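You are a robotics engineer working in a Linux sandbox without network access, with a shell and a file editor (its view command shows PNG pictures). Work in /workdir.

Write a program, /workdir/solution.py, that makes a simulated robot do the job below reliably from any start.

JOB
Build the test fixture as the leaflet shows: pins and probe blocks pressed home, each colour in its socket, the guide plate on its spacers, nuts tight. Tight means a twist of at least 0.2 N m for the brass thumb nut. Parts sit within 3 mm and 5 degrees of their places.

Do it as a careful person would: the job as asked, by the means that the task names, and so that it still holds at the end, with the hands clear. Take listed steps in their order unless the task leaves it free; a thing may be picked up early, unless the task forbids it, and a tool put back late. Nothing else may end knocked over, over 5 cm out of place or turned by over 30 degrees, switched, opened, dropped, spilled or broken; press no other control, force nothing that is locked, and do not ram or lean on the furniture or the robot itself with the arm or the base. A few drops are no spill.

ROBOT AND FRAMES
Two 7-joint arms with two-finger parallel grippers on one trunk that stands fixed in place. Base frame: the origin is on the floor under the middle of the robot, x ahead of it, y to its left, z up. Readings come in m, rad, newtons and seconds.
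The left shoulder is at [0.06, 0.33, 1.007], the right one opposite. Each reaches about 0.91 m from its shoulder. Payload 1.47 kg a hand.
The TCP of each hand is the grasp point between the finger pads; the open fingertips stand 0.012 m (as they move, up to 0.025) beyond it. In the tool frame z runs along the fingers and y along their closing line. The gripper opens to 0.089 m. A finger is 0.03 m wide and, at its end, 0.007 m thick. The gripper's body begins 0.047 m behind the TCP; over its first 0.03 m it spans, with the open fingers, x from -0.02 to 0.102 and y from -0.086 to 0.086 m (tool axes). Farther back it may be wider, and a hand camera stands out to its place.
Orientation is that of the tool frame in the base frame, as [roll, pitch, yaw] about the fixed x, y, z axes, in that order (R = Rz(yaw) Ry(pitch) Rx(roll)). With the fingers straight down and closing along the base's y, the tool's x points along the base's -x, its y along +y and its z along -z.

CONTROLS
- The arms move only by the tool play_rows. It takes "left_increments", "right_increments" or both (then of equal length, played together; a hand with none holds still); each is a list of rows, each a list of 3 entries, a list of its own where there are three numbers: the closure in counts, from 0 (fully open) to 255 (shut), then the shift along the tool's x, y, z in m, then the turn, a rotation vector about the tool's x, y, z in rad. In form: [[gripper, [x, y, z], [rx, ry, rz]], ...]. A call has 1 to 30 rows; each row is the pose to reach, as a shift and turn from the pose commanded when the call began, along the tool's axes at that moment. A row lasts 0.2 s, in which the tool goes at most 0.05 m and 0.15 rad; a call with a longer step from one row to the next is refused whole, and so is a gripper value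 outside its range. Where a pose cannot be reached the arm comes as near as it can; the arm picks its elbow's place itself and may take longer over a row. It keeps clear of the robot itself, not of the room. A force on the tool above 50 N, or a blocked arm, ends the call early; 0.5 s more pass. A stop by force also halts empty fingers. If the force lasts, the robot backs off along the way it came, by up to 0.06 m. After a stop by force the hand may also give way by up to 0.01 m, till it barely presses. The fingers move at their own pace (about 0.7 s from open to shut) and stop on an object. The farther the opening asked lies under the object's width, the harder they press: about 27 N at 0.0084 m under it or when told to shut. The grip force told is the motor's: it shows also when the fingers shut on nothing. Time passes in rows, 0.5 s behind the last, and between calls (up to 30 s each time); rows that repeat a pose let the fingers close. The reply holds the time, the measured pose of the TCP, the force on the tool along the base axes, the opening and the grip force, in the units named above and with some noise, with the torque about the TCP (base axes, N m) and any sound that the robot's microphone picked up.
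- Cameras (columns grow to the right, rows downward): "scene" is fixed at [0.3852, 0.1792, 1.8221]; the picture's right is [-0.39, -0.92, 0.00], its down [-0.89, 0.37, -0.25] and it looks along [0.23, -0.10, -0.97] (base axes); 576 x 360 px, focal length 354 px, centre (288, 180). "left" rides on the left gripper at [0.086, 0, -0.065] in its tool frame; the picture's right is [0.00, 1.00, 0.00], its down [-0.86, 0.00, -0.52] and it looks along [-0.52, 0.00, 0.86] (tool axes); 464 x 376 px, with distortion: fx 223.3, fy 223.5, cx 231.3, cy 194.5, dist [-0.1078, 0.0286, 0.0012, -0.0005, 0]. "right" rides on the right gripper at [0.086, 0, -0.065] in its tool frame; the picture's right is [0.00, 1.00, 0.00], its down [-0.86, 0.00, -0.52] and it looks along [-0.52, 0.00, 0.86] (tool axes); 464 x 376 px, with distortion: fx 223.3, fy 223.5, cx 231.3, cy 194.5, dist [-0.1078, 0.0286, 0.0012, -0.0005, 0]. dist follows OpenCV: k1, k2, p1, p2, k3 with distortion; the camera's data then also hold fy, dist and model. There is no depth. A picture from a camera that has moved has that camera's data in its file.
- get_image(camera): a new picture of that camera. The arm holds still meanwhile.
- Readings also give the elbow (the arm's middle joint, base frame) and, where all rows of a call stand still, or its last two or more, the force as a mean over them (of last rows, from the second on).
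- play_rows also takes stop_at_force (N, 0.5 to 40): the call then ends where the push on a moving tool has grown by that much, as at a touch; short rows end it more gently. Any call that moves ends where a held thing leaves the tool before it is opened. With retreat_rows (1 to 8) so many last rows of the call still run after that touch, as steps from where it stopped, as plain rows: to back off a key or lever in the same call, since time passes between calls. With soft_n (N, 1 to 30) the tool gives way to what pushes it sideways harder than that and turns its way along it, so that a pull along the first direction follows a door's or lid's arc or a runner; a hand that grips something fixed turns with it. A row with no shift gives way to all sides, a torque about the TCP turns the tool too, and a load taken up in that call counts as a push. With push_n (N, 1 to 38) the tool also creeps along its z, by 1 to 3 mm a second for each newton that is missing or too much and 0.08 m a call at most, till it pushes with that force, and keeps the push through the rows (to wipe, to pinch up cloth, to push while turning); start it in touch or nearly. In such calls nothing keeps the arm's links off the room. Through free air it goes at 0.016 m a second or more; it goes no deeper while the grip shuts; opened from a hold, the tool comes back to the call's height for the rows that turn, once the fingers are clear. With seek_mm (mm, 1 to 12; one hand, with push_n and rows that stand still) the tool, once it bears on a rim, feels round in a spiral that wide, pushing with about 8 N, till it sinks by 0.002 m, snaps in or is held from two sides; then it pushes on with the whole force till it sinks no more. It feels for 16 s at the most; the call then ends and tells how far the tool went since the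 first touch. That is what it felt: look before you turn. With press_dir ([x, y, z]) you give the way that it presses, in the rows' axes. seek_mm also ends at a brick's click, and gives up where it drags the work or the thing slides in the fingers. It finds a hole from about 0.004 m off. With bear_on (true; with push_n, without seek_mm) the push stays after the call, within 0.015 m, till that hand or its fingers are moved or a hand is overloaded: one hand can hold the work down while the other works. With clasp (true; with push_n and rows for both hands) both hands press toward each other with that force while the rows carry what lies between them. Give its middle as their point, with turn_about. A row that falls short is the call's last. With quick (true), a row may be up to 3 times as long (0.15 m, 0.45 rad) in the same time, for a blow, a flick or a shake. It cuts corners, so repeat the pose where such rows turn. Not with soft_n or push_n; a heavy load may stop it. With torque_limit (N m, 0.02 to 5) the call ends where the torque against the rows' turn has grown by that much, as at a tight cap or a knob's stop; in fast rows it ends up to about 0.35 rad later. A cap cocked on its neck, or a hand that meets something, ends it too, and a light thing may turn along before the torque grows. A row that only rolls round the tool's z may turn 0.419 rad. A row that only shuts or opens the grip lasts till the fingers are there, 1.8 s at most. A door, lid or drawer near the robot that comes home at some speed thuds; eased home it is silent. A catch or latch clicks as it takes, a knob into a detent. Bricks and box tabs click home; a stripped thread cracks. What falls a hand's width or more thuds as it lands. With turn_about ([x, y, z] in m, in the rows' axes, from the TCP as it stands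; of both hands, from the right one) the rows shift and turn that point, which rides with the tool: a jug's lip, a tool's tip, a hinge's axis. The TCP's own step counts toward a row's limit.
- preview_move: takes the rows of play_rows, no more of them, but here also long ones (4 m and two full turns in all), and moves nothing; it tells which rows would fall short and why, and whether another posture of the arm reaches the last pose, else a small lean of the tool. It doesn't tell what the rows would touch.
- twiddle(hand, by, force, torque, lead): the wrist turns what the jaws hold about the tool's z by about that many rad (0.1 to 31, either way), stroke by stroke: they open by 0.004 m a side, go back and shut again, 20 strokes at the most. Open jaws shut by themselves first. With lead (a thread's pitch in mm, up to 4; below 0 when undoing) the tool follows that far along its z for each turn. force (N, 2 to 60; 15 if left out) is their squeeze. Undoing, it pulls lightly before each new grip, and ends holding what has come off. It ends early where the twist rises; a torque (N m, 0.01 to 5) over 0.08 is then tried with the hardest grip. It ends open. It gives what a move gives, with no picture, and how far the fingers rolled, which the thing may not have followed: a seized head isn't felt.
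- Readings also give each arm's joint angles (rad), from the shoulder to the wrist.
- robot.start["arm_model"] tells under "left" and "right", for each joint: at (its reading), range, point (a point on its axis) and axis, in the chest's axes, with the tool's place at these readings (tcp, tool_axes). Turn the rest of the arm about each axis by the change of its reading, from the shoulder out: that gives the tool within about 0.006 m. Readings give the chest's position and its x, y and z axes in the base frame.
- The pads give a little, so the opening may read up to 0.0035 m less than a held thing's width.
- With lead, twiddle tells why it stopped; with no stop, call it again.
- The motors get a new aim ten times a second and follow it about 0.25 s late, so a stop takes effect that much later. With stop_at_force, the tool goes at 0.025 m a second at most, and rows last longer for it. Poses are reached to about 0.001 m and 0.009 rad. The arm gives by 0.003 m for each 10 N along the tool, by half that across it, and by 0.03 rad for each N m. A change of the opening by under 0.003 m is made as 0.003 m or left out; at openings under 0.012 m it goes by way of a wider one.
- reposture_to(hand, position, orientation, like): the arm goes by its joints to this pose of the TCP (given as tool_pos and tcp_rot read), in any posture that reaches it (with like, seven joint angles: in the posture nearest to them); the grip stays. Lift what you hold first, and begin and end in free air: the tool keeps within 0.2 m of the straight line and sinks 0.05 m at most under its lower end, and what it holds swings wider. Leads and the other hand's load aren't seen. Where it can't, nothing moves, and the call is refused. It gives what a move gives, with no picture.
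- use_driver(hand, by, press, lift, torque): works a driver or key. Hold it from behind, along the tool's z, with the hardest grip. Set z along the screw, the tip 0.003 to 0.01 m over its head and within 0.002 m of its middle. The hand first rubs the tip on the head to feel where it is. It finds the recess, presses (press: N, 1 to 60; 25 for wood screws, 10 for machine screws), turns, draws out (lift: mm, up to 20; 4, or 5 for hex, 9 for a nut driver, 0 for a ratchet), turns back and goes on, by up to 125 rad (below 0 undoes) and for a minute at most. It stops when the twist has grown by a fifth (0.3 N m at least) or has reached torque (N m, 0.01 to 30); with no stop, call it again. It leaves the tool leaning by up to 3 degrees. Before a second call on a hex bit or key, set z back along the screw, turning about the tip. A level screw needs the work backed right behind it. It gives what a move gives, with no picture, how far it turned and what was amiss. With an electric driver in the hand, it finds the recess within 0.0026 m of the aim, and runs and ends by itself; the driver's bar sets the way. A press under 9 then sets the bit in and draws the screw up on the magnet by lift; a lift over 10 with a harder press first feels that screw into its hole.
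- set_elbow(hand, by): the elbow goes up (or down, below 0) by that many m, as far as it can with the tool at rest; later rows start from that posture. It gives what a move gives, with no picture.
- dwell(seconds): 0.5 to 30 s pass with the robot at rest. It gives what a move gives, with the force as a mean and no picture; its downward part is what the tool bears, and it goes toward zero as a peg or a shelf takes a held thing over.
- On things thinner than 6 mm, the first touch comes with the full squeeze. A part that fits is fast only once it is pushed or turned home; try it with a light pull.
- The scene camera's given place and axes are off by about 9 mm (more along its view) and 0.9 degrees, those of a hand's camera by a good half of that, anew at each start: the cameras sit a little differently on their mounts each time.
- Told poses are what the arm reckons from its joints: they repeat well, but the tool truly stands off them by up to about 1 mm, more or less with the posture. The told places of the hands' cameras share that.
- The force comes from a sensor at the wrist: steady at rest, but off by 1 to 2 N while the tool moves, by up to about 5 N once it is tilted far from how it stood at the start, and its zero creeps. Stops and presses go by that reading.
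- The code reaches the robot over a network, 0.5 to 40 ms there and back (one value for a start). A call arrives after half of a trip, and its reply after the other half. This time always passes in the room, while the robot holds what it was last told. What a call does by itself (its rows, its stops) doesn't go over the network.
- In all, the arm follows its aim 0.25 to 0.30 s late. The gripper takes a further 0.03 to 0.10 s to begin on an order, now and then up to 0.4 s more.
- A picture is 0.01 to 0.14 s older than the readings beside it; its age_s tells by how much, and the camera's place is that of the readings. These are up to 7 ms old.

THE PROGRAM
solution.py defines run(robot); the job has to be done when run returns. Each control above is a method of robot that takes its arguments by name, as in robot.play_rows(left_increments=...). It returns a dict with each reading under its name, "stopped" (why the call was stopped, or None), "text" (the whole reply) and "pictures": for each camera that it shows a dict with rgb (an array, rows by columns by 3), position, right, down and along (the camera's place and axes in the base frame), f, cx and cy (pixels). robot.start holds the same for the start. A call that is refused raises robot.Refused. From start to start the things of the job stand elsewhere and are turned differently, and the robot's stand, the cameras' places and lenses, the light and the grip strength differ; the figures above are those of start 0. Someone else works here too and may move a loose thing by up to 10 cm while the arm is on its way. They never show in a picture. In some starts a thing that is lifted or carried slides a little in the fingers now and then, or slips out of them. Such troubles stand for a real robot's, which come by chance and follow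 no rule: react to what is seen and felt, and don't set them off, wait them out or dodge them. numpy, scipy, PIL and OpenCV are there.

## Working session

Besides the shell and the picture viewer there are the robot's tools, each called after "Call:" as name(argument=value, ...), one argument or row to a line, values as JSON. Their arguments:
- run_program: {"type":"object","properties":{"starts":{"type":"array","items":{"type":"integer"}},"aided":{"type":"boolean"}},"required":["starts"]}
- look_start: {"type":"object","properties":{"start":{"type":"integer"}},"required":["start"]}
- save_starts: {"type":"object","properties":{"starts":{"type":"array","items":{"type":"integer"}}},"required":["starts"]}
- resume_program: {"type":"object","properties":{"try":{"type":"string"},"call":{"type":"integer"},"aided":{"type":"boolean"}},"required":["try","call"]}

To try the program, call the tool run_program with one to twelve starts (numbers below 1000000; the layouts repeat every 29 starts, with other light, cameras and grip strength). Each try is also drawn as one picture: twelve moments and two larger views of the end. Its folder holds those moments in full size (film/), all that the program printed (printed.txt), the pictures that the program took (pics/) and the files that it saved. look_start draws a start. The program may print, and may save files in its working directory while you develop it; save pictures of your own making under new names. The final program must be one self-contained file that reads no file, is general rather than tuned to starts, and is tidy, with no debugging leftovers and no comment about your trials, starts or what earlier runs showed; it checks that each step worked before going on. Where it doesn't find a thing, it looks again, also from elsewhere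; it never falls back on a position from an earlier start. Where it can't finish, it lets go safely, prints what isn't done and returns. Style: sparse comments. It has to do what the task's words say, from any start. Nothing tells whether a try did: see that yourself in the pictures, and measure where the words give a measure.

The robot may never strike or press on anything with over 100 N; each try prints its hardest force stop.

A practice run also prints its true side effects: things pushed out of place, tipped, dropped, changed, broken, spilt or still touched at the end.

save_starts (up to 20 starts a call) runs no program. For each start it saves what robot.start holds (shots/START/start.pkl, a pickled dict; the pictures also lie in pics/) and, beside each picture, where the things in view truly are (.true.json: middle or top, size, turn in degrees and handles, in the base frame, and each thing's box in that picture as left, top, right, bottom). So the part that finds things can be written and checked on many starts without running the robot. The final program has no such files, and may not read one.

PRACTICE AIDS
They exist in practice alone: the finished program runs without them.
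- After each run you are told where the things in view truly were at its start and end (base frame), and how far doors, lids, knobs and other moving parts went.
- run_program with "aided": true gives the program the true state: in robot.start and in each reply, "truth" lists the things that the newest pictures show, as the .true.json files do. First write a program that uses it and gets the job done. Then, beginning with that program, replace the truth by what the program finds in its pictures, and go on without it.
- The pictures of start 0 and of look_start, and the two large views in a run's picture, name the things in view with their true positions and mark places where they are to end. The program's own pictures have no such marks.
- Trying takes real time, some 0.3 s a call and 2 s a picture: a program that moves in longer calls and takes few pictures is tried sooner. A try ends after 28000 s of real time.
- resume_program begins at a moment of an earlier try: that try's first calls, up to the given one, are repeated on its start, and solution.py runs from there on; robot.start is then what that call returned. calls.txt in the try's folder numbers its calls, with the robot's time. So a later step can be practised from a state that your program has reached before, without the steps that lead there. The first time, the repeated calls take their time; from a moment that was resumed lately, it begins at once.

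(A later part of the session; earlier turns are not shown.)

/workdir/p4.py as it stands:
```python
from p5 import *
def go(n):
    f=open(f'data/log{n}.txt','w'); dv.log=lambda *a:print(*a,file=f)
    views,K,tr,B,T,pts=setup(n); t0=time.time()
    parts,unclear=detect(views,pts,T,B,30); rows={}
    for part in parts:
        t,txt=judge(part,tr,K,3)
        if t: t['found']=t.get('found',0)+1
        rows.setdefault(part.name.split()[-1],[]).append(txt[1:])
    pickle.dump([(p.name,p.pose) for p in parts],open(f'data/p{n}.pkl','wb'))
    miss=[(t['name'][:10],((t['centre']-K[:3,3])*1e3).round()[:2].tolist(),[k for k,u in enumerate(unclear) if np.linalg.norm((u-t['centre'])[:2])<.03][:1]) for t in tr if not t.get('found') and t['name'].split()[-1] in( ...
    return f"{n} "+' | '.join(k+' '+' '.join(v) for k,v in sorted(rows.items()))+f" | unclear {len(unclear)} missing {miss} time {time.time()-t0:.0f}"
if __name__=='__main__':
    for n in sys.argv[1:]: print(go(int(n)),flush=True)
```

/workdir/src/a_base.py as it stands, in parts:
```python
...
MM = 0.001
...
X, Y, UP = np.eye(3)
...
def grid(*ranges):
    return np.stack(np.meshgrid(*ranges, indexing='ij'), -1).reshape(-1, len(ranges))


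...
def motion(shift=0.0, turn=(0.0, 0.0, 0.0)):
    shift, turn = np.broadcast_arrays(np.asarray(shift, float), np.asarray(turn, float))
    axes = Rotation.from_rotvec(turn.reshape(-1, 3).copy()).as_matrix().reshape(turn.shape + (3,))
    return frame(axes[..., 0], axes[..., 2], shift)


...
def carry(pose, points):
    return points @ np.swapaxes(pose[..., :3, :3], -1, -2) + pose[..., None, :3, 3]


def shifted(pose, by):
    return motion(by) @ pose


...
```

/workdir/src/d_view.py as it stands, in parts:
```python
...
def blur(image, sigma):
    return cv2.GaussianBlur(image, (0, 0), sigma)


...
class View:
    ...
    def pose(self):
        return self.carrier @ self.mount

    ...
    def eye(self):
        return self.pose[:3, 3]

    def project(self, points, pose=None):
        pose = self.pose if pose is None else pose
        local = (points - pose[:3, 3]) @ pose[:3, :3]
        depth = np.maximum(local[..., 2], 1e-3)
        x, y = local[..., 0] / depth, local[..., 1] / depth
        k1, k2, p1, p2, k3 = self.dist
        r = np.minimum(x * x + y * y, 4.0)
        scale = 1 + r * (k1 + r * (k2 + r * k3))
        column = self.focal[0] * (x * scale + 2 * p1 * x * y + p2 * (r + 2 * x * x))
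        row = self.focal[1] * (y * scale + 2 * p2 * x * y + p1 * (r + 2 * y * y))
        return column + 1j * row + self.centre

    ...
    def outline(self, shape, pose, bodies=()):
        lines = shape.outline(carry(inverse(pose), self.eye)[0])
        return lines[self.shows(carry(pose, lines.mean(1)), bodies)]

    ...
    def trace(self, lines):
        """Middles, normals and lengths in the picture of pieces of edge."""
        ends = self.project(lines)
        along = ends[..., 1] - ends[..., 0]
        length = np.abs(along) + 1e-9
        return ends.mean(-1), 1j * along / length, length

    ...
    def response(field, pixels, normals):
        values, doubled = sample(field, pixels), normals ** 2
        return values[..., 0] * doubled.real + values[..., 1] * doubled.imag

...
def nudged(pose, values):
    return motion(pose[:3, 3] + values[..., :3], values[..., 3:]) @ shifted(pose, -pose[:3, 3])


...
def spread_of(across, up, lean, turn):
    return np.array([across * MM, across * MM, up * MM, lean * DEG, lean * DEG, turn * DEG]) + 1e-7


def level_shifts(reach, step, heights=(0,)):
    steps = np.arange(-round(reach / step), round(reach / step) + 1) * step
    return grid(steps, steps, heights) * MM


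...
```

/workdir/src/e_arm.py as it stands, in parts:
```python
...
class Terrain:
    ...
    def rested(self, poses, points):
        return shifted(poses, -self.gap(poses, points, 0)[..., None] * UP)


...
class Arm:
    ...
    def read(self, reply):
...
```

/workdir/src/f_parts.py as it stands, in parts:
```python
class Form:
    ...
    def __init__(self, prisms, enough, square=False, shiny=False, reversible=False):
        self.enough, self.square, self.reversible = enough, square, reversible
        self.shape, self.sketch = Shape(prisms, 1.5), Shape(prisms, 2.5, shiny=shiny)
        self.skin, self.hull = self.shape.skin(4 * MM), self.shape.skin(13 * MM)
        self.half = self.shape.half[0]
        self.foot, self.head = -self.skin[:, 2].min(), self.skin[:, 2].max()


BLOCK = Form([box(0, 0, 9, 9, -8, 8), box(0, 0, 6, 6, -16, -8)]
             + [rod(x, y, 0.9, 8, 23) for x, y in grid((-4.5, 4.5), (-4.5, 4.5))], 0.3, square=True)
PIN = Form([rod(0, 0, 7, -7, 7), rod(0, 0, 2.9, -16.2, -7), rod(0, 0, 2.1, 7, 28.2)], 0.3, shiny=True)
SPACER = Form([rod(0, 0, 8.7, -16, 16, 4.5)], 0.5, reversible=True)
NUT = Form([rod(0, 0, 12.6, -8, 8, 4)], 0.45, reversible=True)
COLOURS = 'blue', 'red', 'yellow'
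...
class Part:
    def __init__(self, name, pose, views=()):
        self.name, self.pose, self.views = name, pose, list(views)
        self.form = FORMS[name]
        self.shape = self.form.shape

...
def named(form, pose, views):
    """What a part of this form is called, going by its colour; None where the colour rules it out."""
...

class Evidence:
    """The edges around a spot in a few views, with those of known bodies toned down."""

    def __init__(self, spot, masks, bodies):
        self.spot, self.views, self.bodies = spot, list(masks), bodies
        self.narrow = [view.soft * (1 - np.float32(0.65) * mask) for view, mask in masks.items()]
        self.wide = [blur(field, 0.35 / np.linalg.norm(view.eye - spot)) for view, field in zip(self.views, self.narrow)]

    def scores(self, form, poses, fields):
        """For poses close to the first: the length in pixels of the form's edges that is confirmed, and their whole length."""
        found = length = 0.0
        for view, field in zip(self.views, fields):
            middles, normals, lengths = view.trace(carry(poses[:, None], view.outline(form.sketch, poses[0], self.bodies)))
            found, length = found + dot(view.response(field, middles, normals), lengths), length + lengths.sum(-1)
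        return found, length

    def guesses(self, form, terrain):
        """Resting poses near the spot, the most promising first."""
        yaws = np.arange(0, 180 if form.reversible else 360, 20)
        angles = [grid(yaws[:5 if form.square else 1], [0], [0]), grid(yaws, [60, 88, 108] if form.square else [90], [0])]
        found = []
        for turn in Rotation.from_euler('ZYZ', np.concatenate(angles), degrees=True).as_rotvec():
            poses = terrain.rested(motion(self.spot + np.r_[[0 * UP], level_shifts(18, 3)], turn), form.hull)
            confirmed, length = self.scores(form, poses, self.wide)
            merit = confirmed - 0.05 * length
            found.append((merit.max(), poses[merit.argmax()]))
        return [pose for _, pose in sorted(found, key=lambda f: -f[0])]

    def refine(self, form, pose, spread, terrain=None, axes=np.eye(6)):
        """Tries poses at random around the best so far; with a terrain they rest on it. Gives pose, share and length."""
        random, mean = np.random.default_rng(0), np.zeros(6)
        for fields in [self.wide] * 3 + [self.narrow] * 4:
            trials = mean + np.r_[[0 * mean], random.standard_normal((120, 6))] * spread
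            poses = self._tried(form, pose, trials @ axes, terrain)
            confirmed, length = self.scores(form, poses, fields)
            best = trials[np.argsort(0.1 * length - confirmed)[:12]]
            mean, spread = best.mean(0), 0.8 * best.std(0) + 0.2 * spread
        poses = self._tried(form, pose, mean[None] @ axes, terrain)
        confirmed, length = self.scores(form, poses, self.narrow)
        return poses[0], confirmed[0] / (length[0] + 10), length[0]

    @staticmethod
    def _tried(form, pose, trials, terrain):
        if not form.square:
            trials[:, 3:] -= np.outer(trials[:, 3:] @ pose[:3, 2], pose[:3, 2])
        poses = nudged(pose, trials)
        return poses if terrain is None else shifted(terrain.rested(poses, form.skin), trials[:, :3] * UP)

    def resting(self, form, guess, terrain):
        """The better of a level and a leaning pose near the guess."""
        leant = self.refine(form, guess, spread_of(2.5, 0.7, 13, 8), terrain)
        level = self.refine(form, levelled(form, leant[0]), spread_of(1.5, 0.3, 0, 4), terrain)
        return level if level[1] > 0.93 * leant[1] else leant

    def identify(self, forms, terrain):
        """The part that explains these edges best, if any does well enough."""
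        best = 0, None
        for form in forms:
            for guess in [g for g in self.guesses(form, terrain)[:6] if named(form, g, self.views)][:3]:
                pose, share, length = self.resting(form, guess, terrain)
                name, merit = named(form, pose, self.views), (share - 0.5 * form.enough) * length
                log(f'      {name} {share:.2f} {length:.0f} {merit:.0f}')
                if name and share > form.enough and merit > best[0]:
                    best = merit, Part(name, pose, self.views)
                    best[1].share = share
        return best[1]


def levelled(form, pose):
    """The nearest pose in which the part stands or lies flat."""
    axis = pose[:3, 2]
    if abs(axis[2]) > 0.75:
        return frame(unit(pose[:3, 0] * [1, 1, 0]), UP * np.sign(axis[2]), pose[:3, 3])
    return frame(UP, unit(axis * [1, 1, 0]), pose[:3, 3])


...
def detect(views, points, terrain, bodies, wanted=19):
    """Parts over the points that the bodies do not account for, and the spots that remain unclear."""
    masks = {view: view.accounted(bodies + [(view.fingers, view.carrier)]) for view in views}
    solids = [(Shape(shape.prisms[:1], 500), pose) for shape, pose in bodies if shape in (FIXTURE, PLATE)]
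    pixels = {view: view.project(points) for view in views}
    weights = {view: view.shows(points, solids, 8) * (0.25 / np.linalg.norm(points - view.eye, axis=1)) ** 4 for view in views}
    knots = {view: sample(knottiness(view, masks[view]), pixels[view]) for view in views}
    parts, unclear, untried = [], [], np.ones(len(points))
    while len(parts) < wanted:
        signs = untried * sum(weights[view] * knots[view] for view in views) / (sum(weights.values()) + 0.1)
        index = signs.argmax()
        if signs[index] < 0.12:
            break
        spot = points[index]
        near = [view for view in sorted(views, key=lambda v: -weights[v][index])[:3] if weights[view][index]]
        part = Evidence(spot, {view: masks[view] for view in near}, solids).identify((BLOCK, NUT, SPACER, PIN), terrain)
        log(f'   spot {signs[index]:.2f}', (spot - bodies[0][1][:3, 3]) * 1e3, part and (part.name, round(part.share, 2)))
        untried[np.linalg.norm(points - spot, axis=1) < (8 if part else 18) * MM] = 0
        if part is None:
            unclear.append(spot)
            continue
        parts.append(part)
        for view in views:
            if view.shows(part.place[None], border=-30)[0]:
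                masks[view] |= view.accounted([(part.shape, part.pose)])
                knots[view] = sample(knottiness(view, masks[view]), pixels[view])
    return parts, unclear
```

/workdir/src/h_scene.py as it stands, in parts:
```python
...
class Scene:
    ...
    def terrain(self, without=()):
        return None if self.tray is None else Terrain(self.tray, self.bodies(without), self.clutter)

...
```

```bash
cd /workdir && python3 - <<'EOF'
p='src/f_parts.py'; s=open(p).read()
a=s.index("class Evidence:"); b=s.index("def levelled(")
s=s[:a]+'''class Evidence:
    """The edges around a spot in a few views, with those of known bodies toned down."""

    def __init__(self, spot, masks, solids):
        self.spot, self.views, self.solids = spot, list(masks), solids
        self.narrow = [view.soft * (1 - np.float32(0.65) * mask) for view, mask in masks.items()]
        self.wide = [blur(field, 0.35 / np.linalg.norm(view.eye - spot)) for view, field in zip(self.views, self.narrow)]

    def support(self, form, poses, fields):
        """For poses close to the first: how many pixels of edge across and along the form are confirmed, and of how many."""
        found = length = 0.0
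        for view, field in zip(self.views, fields):
            lines = view.outline(form.sketch, poses[0], self.solids)
            kinds = np.eye(2)[np.int32(np.abs(lines[:, 0, 2] - lines[:, 1, 2]) > 1e-5)]
            middles, normals, lengths = view.trace(carry(poses, lines.reshape(-1, 3)).reshape(len(poses), -1, 2, 3))
            found, length = found + view.response(field, middles, normals) * lengths @ kinds, length + lengths @ kinds
        return found, length

    def merits(self, form, poses, fields):
        found, length = self.support(form, poses, fields)
        return (found - 0.08 * length) @ form.emphasis

    def rate(self, form, pose):
        """The share of edges confirmed, held down by the weaker of the two kinds, and a merit to compare forms by."""
        found, length = np.array(self.support(form, pose[None], self.narrow))[:, 0]
        share = (found.sum() / (length.sum() + 10) + ((found + 2) / (length + 10)).min()) / 2
        return share, found.sum() - 0.2 * length.sum()

    def guesses(self, form, terrain):
        """Resting poses near the spot, the most promising first."""
        yaws = np.arange(0, 180 if form.reversible else 360, 20)
        angles = [grid(yaws[:5 if form.square else 1], [0], [0]), grid(yaws, [65, 95] if form.square else [90], [0])]
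        places, found = self.spot + np.r_[[0 * UP], level_shifts(18, 3)], []
        for turn in Rotation.from_euler('ZYZ', np.concatenate(angles), degrees=True).as_rotvec():
            poses = terrain.rested(shifted(motion(0, turn), places), form.hull)
            merits = self.merits(form, poses, self.wide)
            found.append((merits.max(), poses[merits.argmax()]))
        return [pose for _, pose in sorted(found, key=lambda f: -f[0])]

    def refine(self, form, pose, spread, terrain=None, axes=np.eye(6)):
        """Tries poses at random around the best so far; with a terrain they rest on it."""
        def tried(trials):
            trials = trials @ axes
            if not form.square:
                trials[:, 3:] -= np.outer(trials[:, 3:] @ pose[:3, 2], pose[:3, 2])
            poses = nudged(pose, trials)
            return poses if terrain is None else shifted(terrain.rested(poses, form.skin), trials[:, :3] * UP)
        random, mean = np.random.default_rng(0), np.zeros(6)
        for fields in [self.wide] * 3 + [self.narrow] * 4:
            trials = mean + np.r_[[0 * mean], random.standard_normal((100, 6))] * spread
            best = trials[np.argsort(-self.merits(form, tried(trials), fields))[:10]]
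            mean, spread = best.mean(0), 0.8 * best.std(0) + 0.2 * spread
        return tried(mean[None])[0]

    def resting(self, form, guess, terrain):
        """The better of a level and a leaning pose near the guess."""
        leant = self.refine(form, guess, spread_of(2.5, 0.7, 13, 8), terrain)
        level = self.refine(form, levelled(form, leant), spread_of(1.5, 0.3, 0, 4), terrain)
        return level if self.rate(form, level)[1] > 0.9 * self.rate(form, leant)[1] else leant

    def identify(self, terrain):
        """The part that explains these edges best, if any does well enough."""
        parts = []
        for form in (BLOCK, NUT, SPACER, PIN):
            if any(named(form, motion(self.spot + shift), self.views) for shift in level_shifts(18, 6)):
                guesses = [guess for guess in self.guesses(form, terrain)[:6] if named(form, guess, self.views)]
                parts += [self.part(form, self.resting(form, guess, terrain)) for guess in guesses[:3]]
        return max(filter(None, parts), key=lambda part: part.merit, default=None)

    def part(self, form, pose):
        name, (share, merit) = named(form, pose, self.views), self.rate(form, pose)
        return Part(name, pose, share, merit) if name and share > form.enough else None


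'''+s[b:]
s=s.replace("def __init__(self, name, pose, views=()):\n        self.name, self.pose, self.views = name, pose, list(views)","def __init__(self, name, pose, share=1.0, merit=0.0):\n        self.name, self.pose, self.share, self.merit = name, pose, share, merit")
s=s.replace("        self.half = self.shape.half[0]\n","        self.half, self.emphasis = self.shape.half[0], np.array([2 if shiny else 1, 1])\n")
s=s.replace("0.3, square=True)","0.25, square=True)").replace("28.2)], 0.3, shiny","28.2)], 0.15, shiny").replace("0.5, reversible","0.4, reversible").replace("0.45, reversible","0.38, reversible")
s=s.replace(".identify((BLOCK, NUT, SPACER, PIN), terrain)",".identify(terrain)")
open(p,'w').write(s)
p='src/d_view.py'; s=open(p).read()
s=s.replace('''        local = (points - pose[:3, 3]) @ pose[:3, :3]
        depth = np.maximum(local[..., 2], 1e-3)
        x, y = local[..., 0] / depth, local[..., 1] / depth
''','''        x, y, depth = (pose[:3, :3].T @ (points.reshape(-1, 3) - pose[:3, 3]).T).reshape((3,) + points.shape[:-1])
        x, y = x / np.maximum(depth, MM), y / np.maximum(depth, MM)
''')
open(p,'w').write(s)
EOF
export OMP_NUM_THREADS=1; (python3 p4.py 12 13 14 15 > /tmp/o1 2>&1 &  python3 p4.py 16 19 20 25 > /tmp/o2 2>&1; wait); cat /tmp/o1 /tmp/o2;(python3 p5.py 12 13 14 15 > /tmp/o1 2>&1 &  python3 p5.py 16 19 20 25 > /tmp/o2 2>&1; wait); cat /tmp/o1 /tmp/o2
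```

```text
12 block 47 43 36 37 44 41 35 39 26!(blue pro e=[ 20. 178.   3.] tilt 78/90 at [-162.   -7.]) | nut 42 58!(yellow p e=[ 5. -6. -2.] tilt 90/68 at [ -40. -386.]) 69 68 | pin 24 16!(white sp e=[ -19. -202.   -9.] tilt 83/0 at [-156.   32.]) 18!(green gu e=[ 25. 156. -24.] tilt 106/0 at [ 80. 412.]) 23 16!(white sp e=[ -23. -113.    0.] tilt 128/0 at [-160.  120.]) 17!(white sp e=[ -25. -205.    7.] tilt 21/0 at [-162.   29.]) 18!(red prob e=[ 27. -72.  -9.] tilt 99/90 at [ 102. -427.]) | spacer 64 68 67 46!(red prob e=[ 30. -88.  -5.] tilt 99/90 at [ 105. -443.]) 56 44!(red prob e=[  25. -150.   -2.] tilt 116/90 at [ 100. -505.]) | unclear 9 missing [] time 75
13 block 30 35 47 48 40 39 36 46 34 | nut 66 68 67 | pin 15!(white sp e=[ 14. -55.  -7.] tilt 92/0 at [-146.   37.]) 31 25 16!(green gu e=[ 27. 158. -23.] tilt 113/0 at [ 82. 414.]) 19!(tooling  e=[  6. -56.   4.] tilt 67/90 at [ 108. -434.]) 21!(white sp e=[ 28. -39.   7.] tilt 17/0 at [-132.   52.]) 19!(tooling  e=[ -4. -45.  13.] tilt 26/90 at [-205. -198.]) | spacer 62 43 51 56 43!(tooling  e=[ -20. -109.    7.] tilt 106/90 at [  82. -486.]) | unclear 13 missing [] time 62
14 block 42 44 49!(red prob e=[-1. -0.  4.] tilt 75/90 at [-203. -335.]) 43 44 40 47 32 40 | nut 63 72 63 | pin 32 26 15!(blue pro e=[ 143. -153.   -9.] tilt 101/90 at [ 258. -441.]) | spacer 68 54 47 47 | unclear 17 missing [] time 63
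15 block 35 35 37 30 46 38 35!(red prob e=[ 0. -1.  1.] tilt 85/90 at [130. -94.]) 28 37 | nut 68 67 65 | pin 22 18!(green gu e=[ 24. 156. -12.] tilt 36/0 at [ 79. 412.]) 25 17!(blue pro e=[ 40. -40.  -3.] tilt 94/105 at [ 102. -428.]) 19!(blue pro e=[  24. -107.   -2.] tilt 105/105 at [  86. -495.]) | spacer 50 60 56 65 | unclear 14 missing [] time 65
16 block 44 37 50 38 41 40 42 27!(blue pro e=[-49. -13.   9.] tilt 137/90 at [-161.  -55.]) 55 28!(blue pro e=[-49.  47.   4.] tilt 114/90 at [-161.    5.]) | nut 41 66 61 66 61 | pin 24 16!(yellow p e=[ 16. -38.   2.] tilt 68/90 at [ 103. -423.]) 20!(white sp e=[111.  17.   5.] tilt 120/90 at [ 83. 412.]) 26 23!(yellow p e=[   2. -113.   -1.] tilt 80/90 at [  89. -499.]) | spacer 77 69 55 64 | unclear 11 missing [('blue probe', [118.0, -380.0], [1])] time 67
19 block 37 54 39 36 33 34 38 44 33 | nut 67 67 55 62 | pin 24 23 18!(blue pro e=[ 26. -98.  -9.] tilt 98/90 at [ 102. -427.]) 15!(white sp e=[-61.  52. -18.] tilt 97/0 at [-208.  212.]) 23!(blue pro e=[ 107. -103.   -1.] tilt 111/103 at [  84. -493.]) | spacer 57 73 65 67 | unclear 19 missing [] time 79
20 block 36 35 35 28 37 36 41 31 33 | nut 42 71 67 60 | pin 16!(green gu e=[ 25. 156. -25.] tilt 103/0 at [ 80. 413.]) 26!(tooling  e=[ 0. -1.  2.] tilt 81/90 at [  -5. -292.]) 17 26!(tooling  e=[  90. -213.    5.] tilt 37/90 at [  85. -503.]) 29!(tooling  e=[ 112. -197.    8.] tilt 24/90 at [ 107. -487.]) | spacer 53 56 67 50 | unclear 9 missing [] time 60
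25 block 27!(white sp e=[ 32. 108.   2.] tilt 95/0 at [-162.   -3.]) 42 41 47 33 35 32 29 35 27 | nut 51 72 60 40 | pin 17!(white sp e=[152.  22.  -3.] tilt 118/0 at [ 86. 413.]) 25 22 20!(white sp e=[-101.  -36.   -0.] tilt 9/0 at [-207.  242.]) 17!(blue pro e=[  83. -115.   -5.] tilt 90/77 at [  91. -492.]) 17!(white sp e=[-12. -73.   6.] tilt 18/0 at [-206. -183.]) 15!(blue pro e=[  90. -152.   -2.] tilt 113/77 at [  98. -528.]) | spacer 70 73 60 65 | unclear 9 missing [] time 55
12 y52 | p40 b48 | p31!(tooling  e=[ 1. -1.  1.] tilt 85/90 at [ -13. -218.]) | b48?? | b53 | s77  10s
13 p36 | b43 | r48 r42 | b48 | p40!(tooling  e=[ 0. -2.  0.] tilt 92/90 at [-201. -154.]) p15!(tooling  e=[ 3.  0. -0.] tilt 85/90 at [-198. -153.]) | s70  7s
14 b52 p15!(tooling  e=[ 1. -6.  2.] tilt 90/83 at [ 153. -265.]) | p45 b58 | p46 p17!(tooling  e=[-16.  13.  14.] tilt 15/90 at [-209. -240.])? | r48 | b54 b49 | s68??  12s
15 b50 r45 | b38 | p33 | b50 | s85 p38 n38??? | s77??  15s
16 y56 b40 | p38!(tooling  e=[ 1. -1.  0.] tilt 90/90 at [-166. -347.]) p15!(tooling  e=[-39.  14.  -7.] tilt 90/90 at [-206. -332.]) | r50 | p35 | b55? | s83!(white sp e=[ 0. -1.  2.] tilt 86/90 at [-28. 395.])  12s
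19 b59 | b40 | b51 | p27 | p38 | s90  7s
20 p37!(tooling  e=[ 2. -1. -0.] tilt 90/90 at [  -3. -291.]) | p30 | b43 | r37 | b36 s80 |  MISSING white spacer  8s
25 y43 b45 | p41 b44 y47 | y46!(yellow p e=[ 0. -2.  1.] tilt 59/59 at [-186. -313.]) p39 p18!(yellow p e=[-20.  21.   6.] tilt 28/59 at [-206. -290.]) | r38 | p32 | s52  12s
```

```bash
cd /workdir && ls -d runs/01[0-9]*; sed -n '/^def run/,$p' runs/018*/solution.py | head -50; echo ------; sed -n '/^def run/,$p' $(ls -d runs/016*|head -1)/solution.py | head -40;  echo ------; sed -n '/^def run/,$p' $(ls -d runs/014*|head -1)/solution.py | head -30
```

```text
runs/010_start10
runs/011_start10
runs/012_start10
runs/013_start10
runs/014_start10
runs/015_start10
runs/016_start10
runs/017_start10
runs/018_start10
runs/019_start0
def run(robot):
    b=B(robot); h='left'
    for src,stud,t,az,half,step in(([.426,.212],[.057,-.092],18,-37,.95,.14),):
        b.g[h]=counts(.04)
        a=np.radians(t); ca,sa=np.cos(a),np.sin(a); d=dirv(az)
        R=frame(d*ca+Z*sa,d*sa-Z*ca)
        c=np.r_[src,.766]; k=.0235
        Rp=rot('z',-az+80)@R
        travel(b,h,c-Rp[:,2]*k+Z*.03,Rp,.8 if t==0 else .93)
        b.move(h,c-Rp[:,2]*k); b.still(h,255); b.pic(h)
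        if b.r['left_opening']<.01: return
        off=R[:,2]*k
        travel(b,h,F+np.r_[stud,.069]-off,R,.92); tr(b,'over',h,'brass')
        b.still(h,n=2,push_n=5,seek_mm=3,press_dir=list(-R[2])); txt(b); tr(b,'down',h,'brass')
        screw(b,h,pose(b.r,h)[0]+off,R,off,half,step)
        print([t for t in b.last['truth'] if 'fixture' in t['name']])
        b.call('twiddle',h,hand=h,by=1,lead=1.25,torque=.3); txt(b); tr(b,'tw',h,'brass')
        b.call('twiddle',h,hand=h,by=1,lead=1.25,torque=.3); txt(b); tr(b,'tw',h,'brass')
------
def run(robot):
    b=B(robot); h='left'
    for src,stud,t,az,half,step in(([.505,.2755],[-.0575,.0925],0,-28,2.7,.41),([.426,.212],[.057,-.092],18,-37,.95,.14)):
        b.g[h]=counts(.04)
        a=np.radians(t); ca,sa=np.cos(a),np.sin(a); d=dirv(az)
        R=frame(d*ca+Z*sa,d*sa-Z*ca)
        c=np.r_[src,.766]; k=.021 if t==0 else .0235
        Rp=rot('z',-az)@R
        travel(b,h,c-Rp[:,2]*k+Z*.03,Rp,.8 if t==0 else .93)
        b.move(h,c-Rp[:,2]*k); b.still(h,255); b.pic(h)
        if b.r['left_opening']<.01: return
        off=R[:,2]*k
        travel(b,h,F+np.r_[stud,.069]-off,R,.92); tr(b,'over',h,'brass')
        b.still(h,n=2,push_n=5,seek_mm=3,press_dir=list(-R[2])); txt(b); tr(b,'down',h,'brass')
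        screw(b,h,pose(b.r,h)[0]+off,R,off,half,step)
        print([t for t in b.last['truth'] if 'fixture' in t['name']])
------
def run(robot):
    b=B(robot); h='left'; b.g[h]=counts(.04)
    b.still(h)
    b.move(h,np.r_[.505,.275,.786]); b.still(h,255); b.pic(h)
    if b.r['left_opening']<.01: return
    off=np.array([0,0,-.02])
    travel(b,h,F+[-.057,.092,.065]-off,FAR,.92); tr(b,'over',h,'brass')
    b.still(h,n=2,push_n=5,seek_mm=3); txt(b); tr(b,'down',h,'brass')
    for i in range(3):
        b.call('twiddle',h,hand=h,by=25,lead=1.25,torque=.3); txt(b); tr(b,'tw',h,'brass')
        if b.r['stopped'] and 'twist' in b.r['stopped']: break
```

```bash
cd /workdir && grep -n "seek\|push_n\|stop_at" $(ls -d runs/010*|head -1)/solution.py $(ls -d runs/013*|head -1)/solution.py $(ls -d runs/019*|head -1)/solution.py | cut -c1-260; grep -h "sank\|felt\|snap" runs/01*/log.txt | cut -c1-330 | head -12
```

```text
runs/010_start10/solution.py:20:    b.still(h,n=3,push_n=20,seek_mm=4,press_dir=list(R2.T@-Z)); tr(b,'seek')
runs/010_start10/solution.py:21:    b.still(h,n=5,push_n=35,press_dir=list(R2.T@-Z)); tr(b,'push')
runs/010_start10/solution.py:27:    b.move(h,p+Z*.005); b.move(h,p-Z*.006,stop_at_force=4); b.rel(h,Z*.002); b.still(h,255); b.pic(h)
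runs/010_start10/solution.py:33:    b.move(h,tgt+Z*.006-R2@off,R2); b.rel(h,-Z*.012,stop_at_force=3); tr(b,'down',name='red')
runs/010_start10/solution.py:44:    b.still(h,n=3,push_n=20,seek_mm=4); tr(b,'seek',name='red')
runs/010_start10/solution.py:45:    b.still(h,n=5,push_n=35); tr(b,'push',name='red')
runs/013_start10/solution.py:7:    b.still(h,n=2,push_n=8,seek_mm=4); txt(b); tr(b,'down',h,'green')
runs/013_start10/solution.py:16:    b.still(h,n=2,push_n=5,seek_mm=3); txt(b); tr(b,'down',h,'brass')
runs/019_start0/solution.py:495:            if self.reply['stopped'] or 'push_n' in options:
play_ t=28.3 r p=[0.5669, -0.1118, 0.8232] F=[-1.9, 1.8, 0.4] op=0.0139 stopped in row 3 (right hand): it sank and bears again, or is held from two side {'the right tool went since the first touch': [-0.0012, 0.0027, -0.0168], 'heard': 'snap'}
play_ t=67.3 r p=[0.6347, -0.0198, 0.84] F=[1.0, -0.2, 1.0] op=0.018 stopped in row 3 (right hand): it sank and bears again, or is held from two side {'the right tool went since the first touch': [-0.0012, 0.0032, -0.0075], 'heard': 'snap'}
play_ t=101.4 l p=[0.6525, 0.0705, 0.8455] F=[0.1, 0.3, -0.1] op=0.0173 stopped in row 2 (left hand): it sank and bears again, or is held from two sides {'the left tool went since the first touch': [-0.0004, 0.0, -0.0374]}
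play_ t=117.4 l p=[0.537, -0.1122, 0.8464] F=[-0.1, 0.3, -0.1] op=0.0185 stopped in row 2 (left hand): it sank and bears again, or is held from two sides {'the left tool went since the first touch': [-0.0024, 0.001, -0.052]}
play_ t=203.3 l p=[0.5453, 0.0612, 0.8715] F=[0.6, -0.6, 0.7] op=0.0 stopped in row 2 (left hand): it sank and bears again, or is held from two sides {'the left tool went since the first touch': [0.0005, -0.0004, -0.0069]}
    ["left joints allow a turn about the tool's z of: [4.189, -3.142]", 'the left tool went since the first touch: [0.0005, -0.0004, -0.0069]', 'stopped in row 2 (left hand): it sank and bears again, or is held from two sides; the commanded pose is now the measured one'] [0.01, 0.05, 0.0]
play_ t=201.4 l p=[0.5364, 0.0718, 0.8764] F=[1.0, 0.0, -0.2] op=0.0247 stopped in row 2 (left hand): it sank and bears again, or is held from two sides {'the left tool went since the first touch': [-0.0019, 0.0008, -0.0079]}
    ["left joints allow a turn about the tool's z of: [3.665, -3.142]", 'the left tool went since the first touch: [-0.0019, 0.0008, -0.0079]', 'stopped in row 2 (left hand): it sank and bears again, or is held from two sides; the commanded pose is now the measured one'] [-0.02, 0.0, 0.0] 0.443
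play_ [2018] t=198.8 l p=[0.5322, 0.0719, 0.8803] F=[0.5, -0.4, -0.2] op=0.0247 stopped in row 2 (left hand): it sank and bears again, or is held from two sides {'the left tool went since the first touch': [-0.0003, -0.0002, -0.0053]}
play_ [2157] t=198.7 l p=[0.5364, 0.0725, 0.879] F=[0.5, 0.1, -0.3] op=0.0257 stopped in row 2 (left hand): it sank and bears again, or is held from two sides {'the left tool went since the first touch': [-0.0003, 0.0001, -0.0051]}
play_ [2613] t=284.3 l p=[0.645, -0.1079, 0.8796] F=[0.9, -0.5, 0.4] op=0.0247 stopped in row 2 (left hand): it sank and bears again, or is held from two sides {'the left tool went since the first touch': [-0.0008, 0.0011, -0.0058]}
```

```bash
cd /workdir && ls && wc -l src/*.py
```

```text
__pycache__
build.py
c1.py
c2.py
c3.py
data
dev.py
dev_stress.py
dev_survey.py
dev_tail.py
dv.py
exp1.py
exp2.py
g1.npy
g1.py
g2.py
lib0.py
log.txt
mkdata.py
mont.py
motion.py
p1.py
p2.py
p3.py
p4.py
p5.py
p6.py
p7.py
pics
runs
s1.py
s2.py
s3.py
s4.py
s5.py
s6.py
s7.py
s8.py
shots
solution.py
src
start0
t1.py
t2.py
t3.py
t4.py
t5.py
up.py
v
   75 src/a_base.py
   75 src/b_shape.py
   48 src/c_hand.py
  184 src/d_view.py
  250 src/e_arm.py
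  166 src/f_parts.py
  104 src/g_survey.py
   52 src/h_scene.py
  954 total
```

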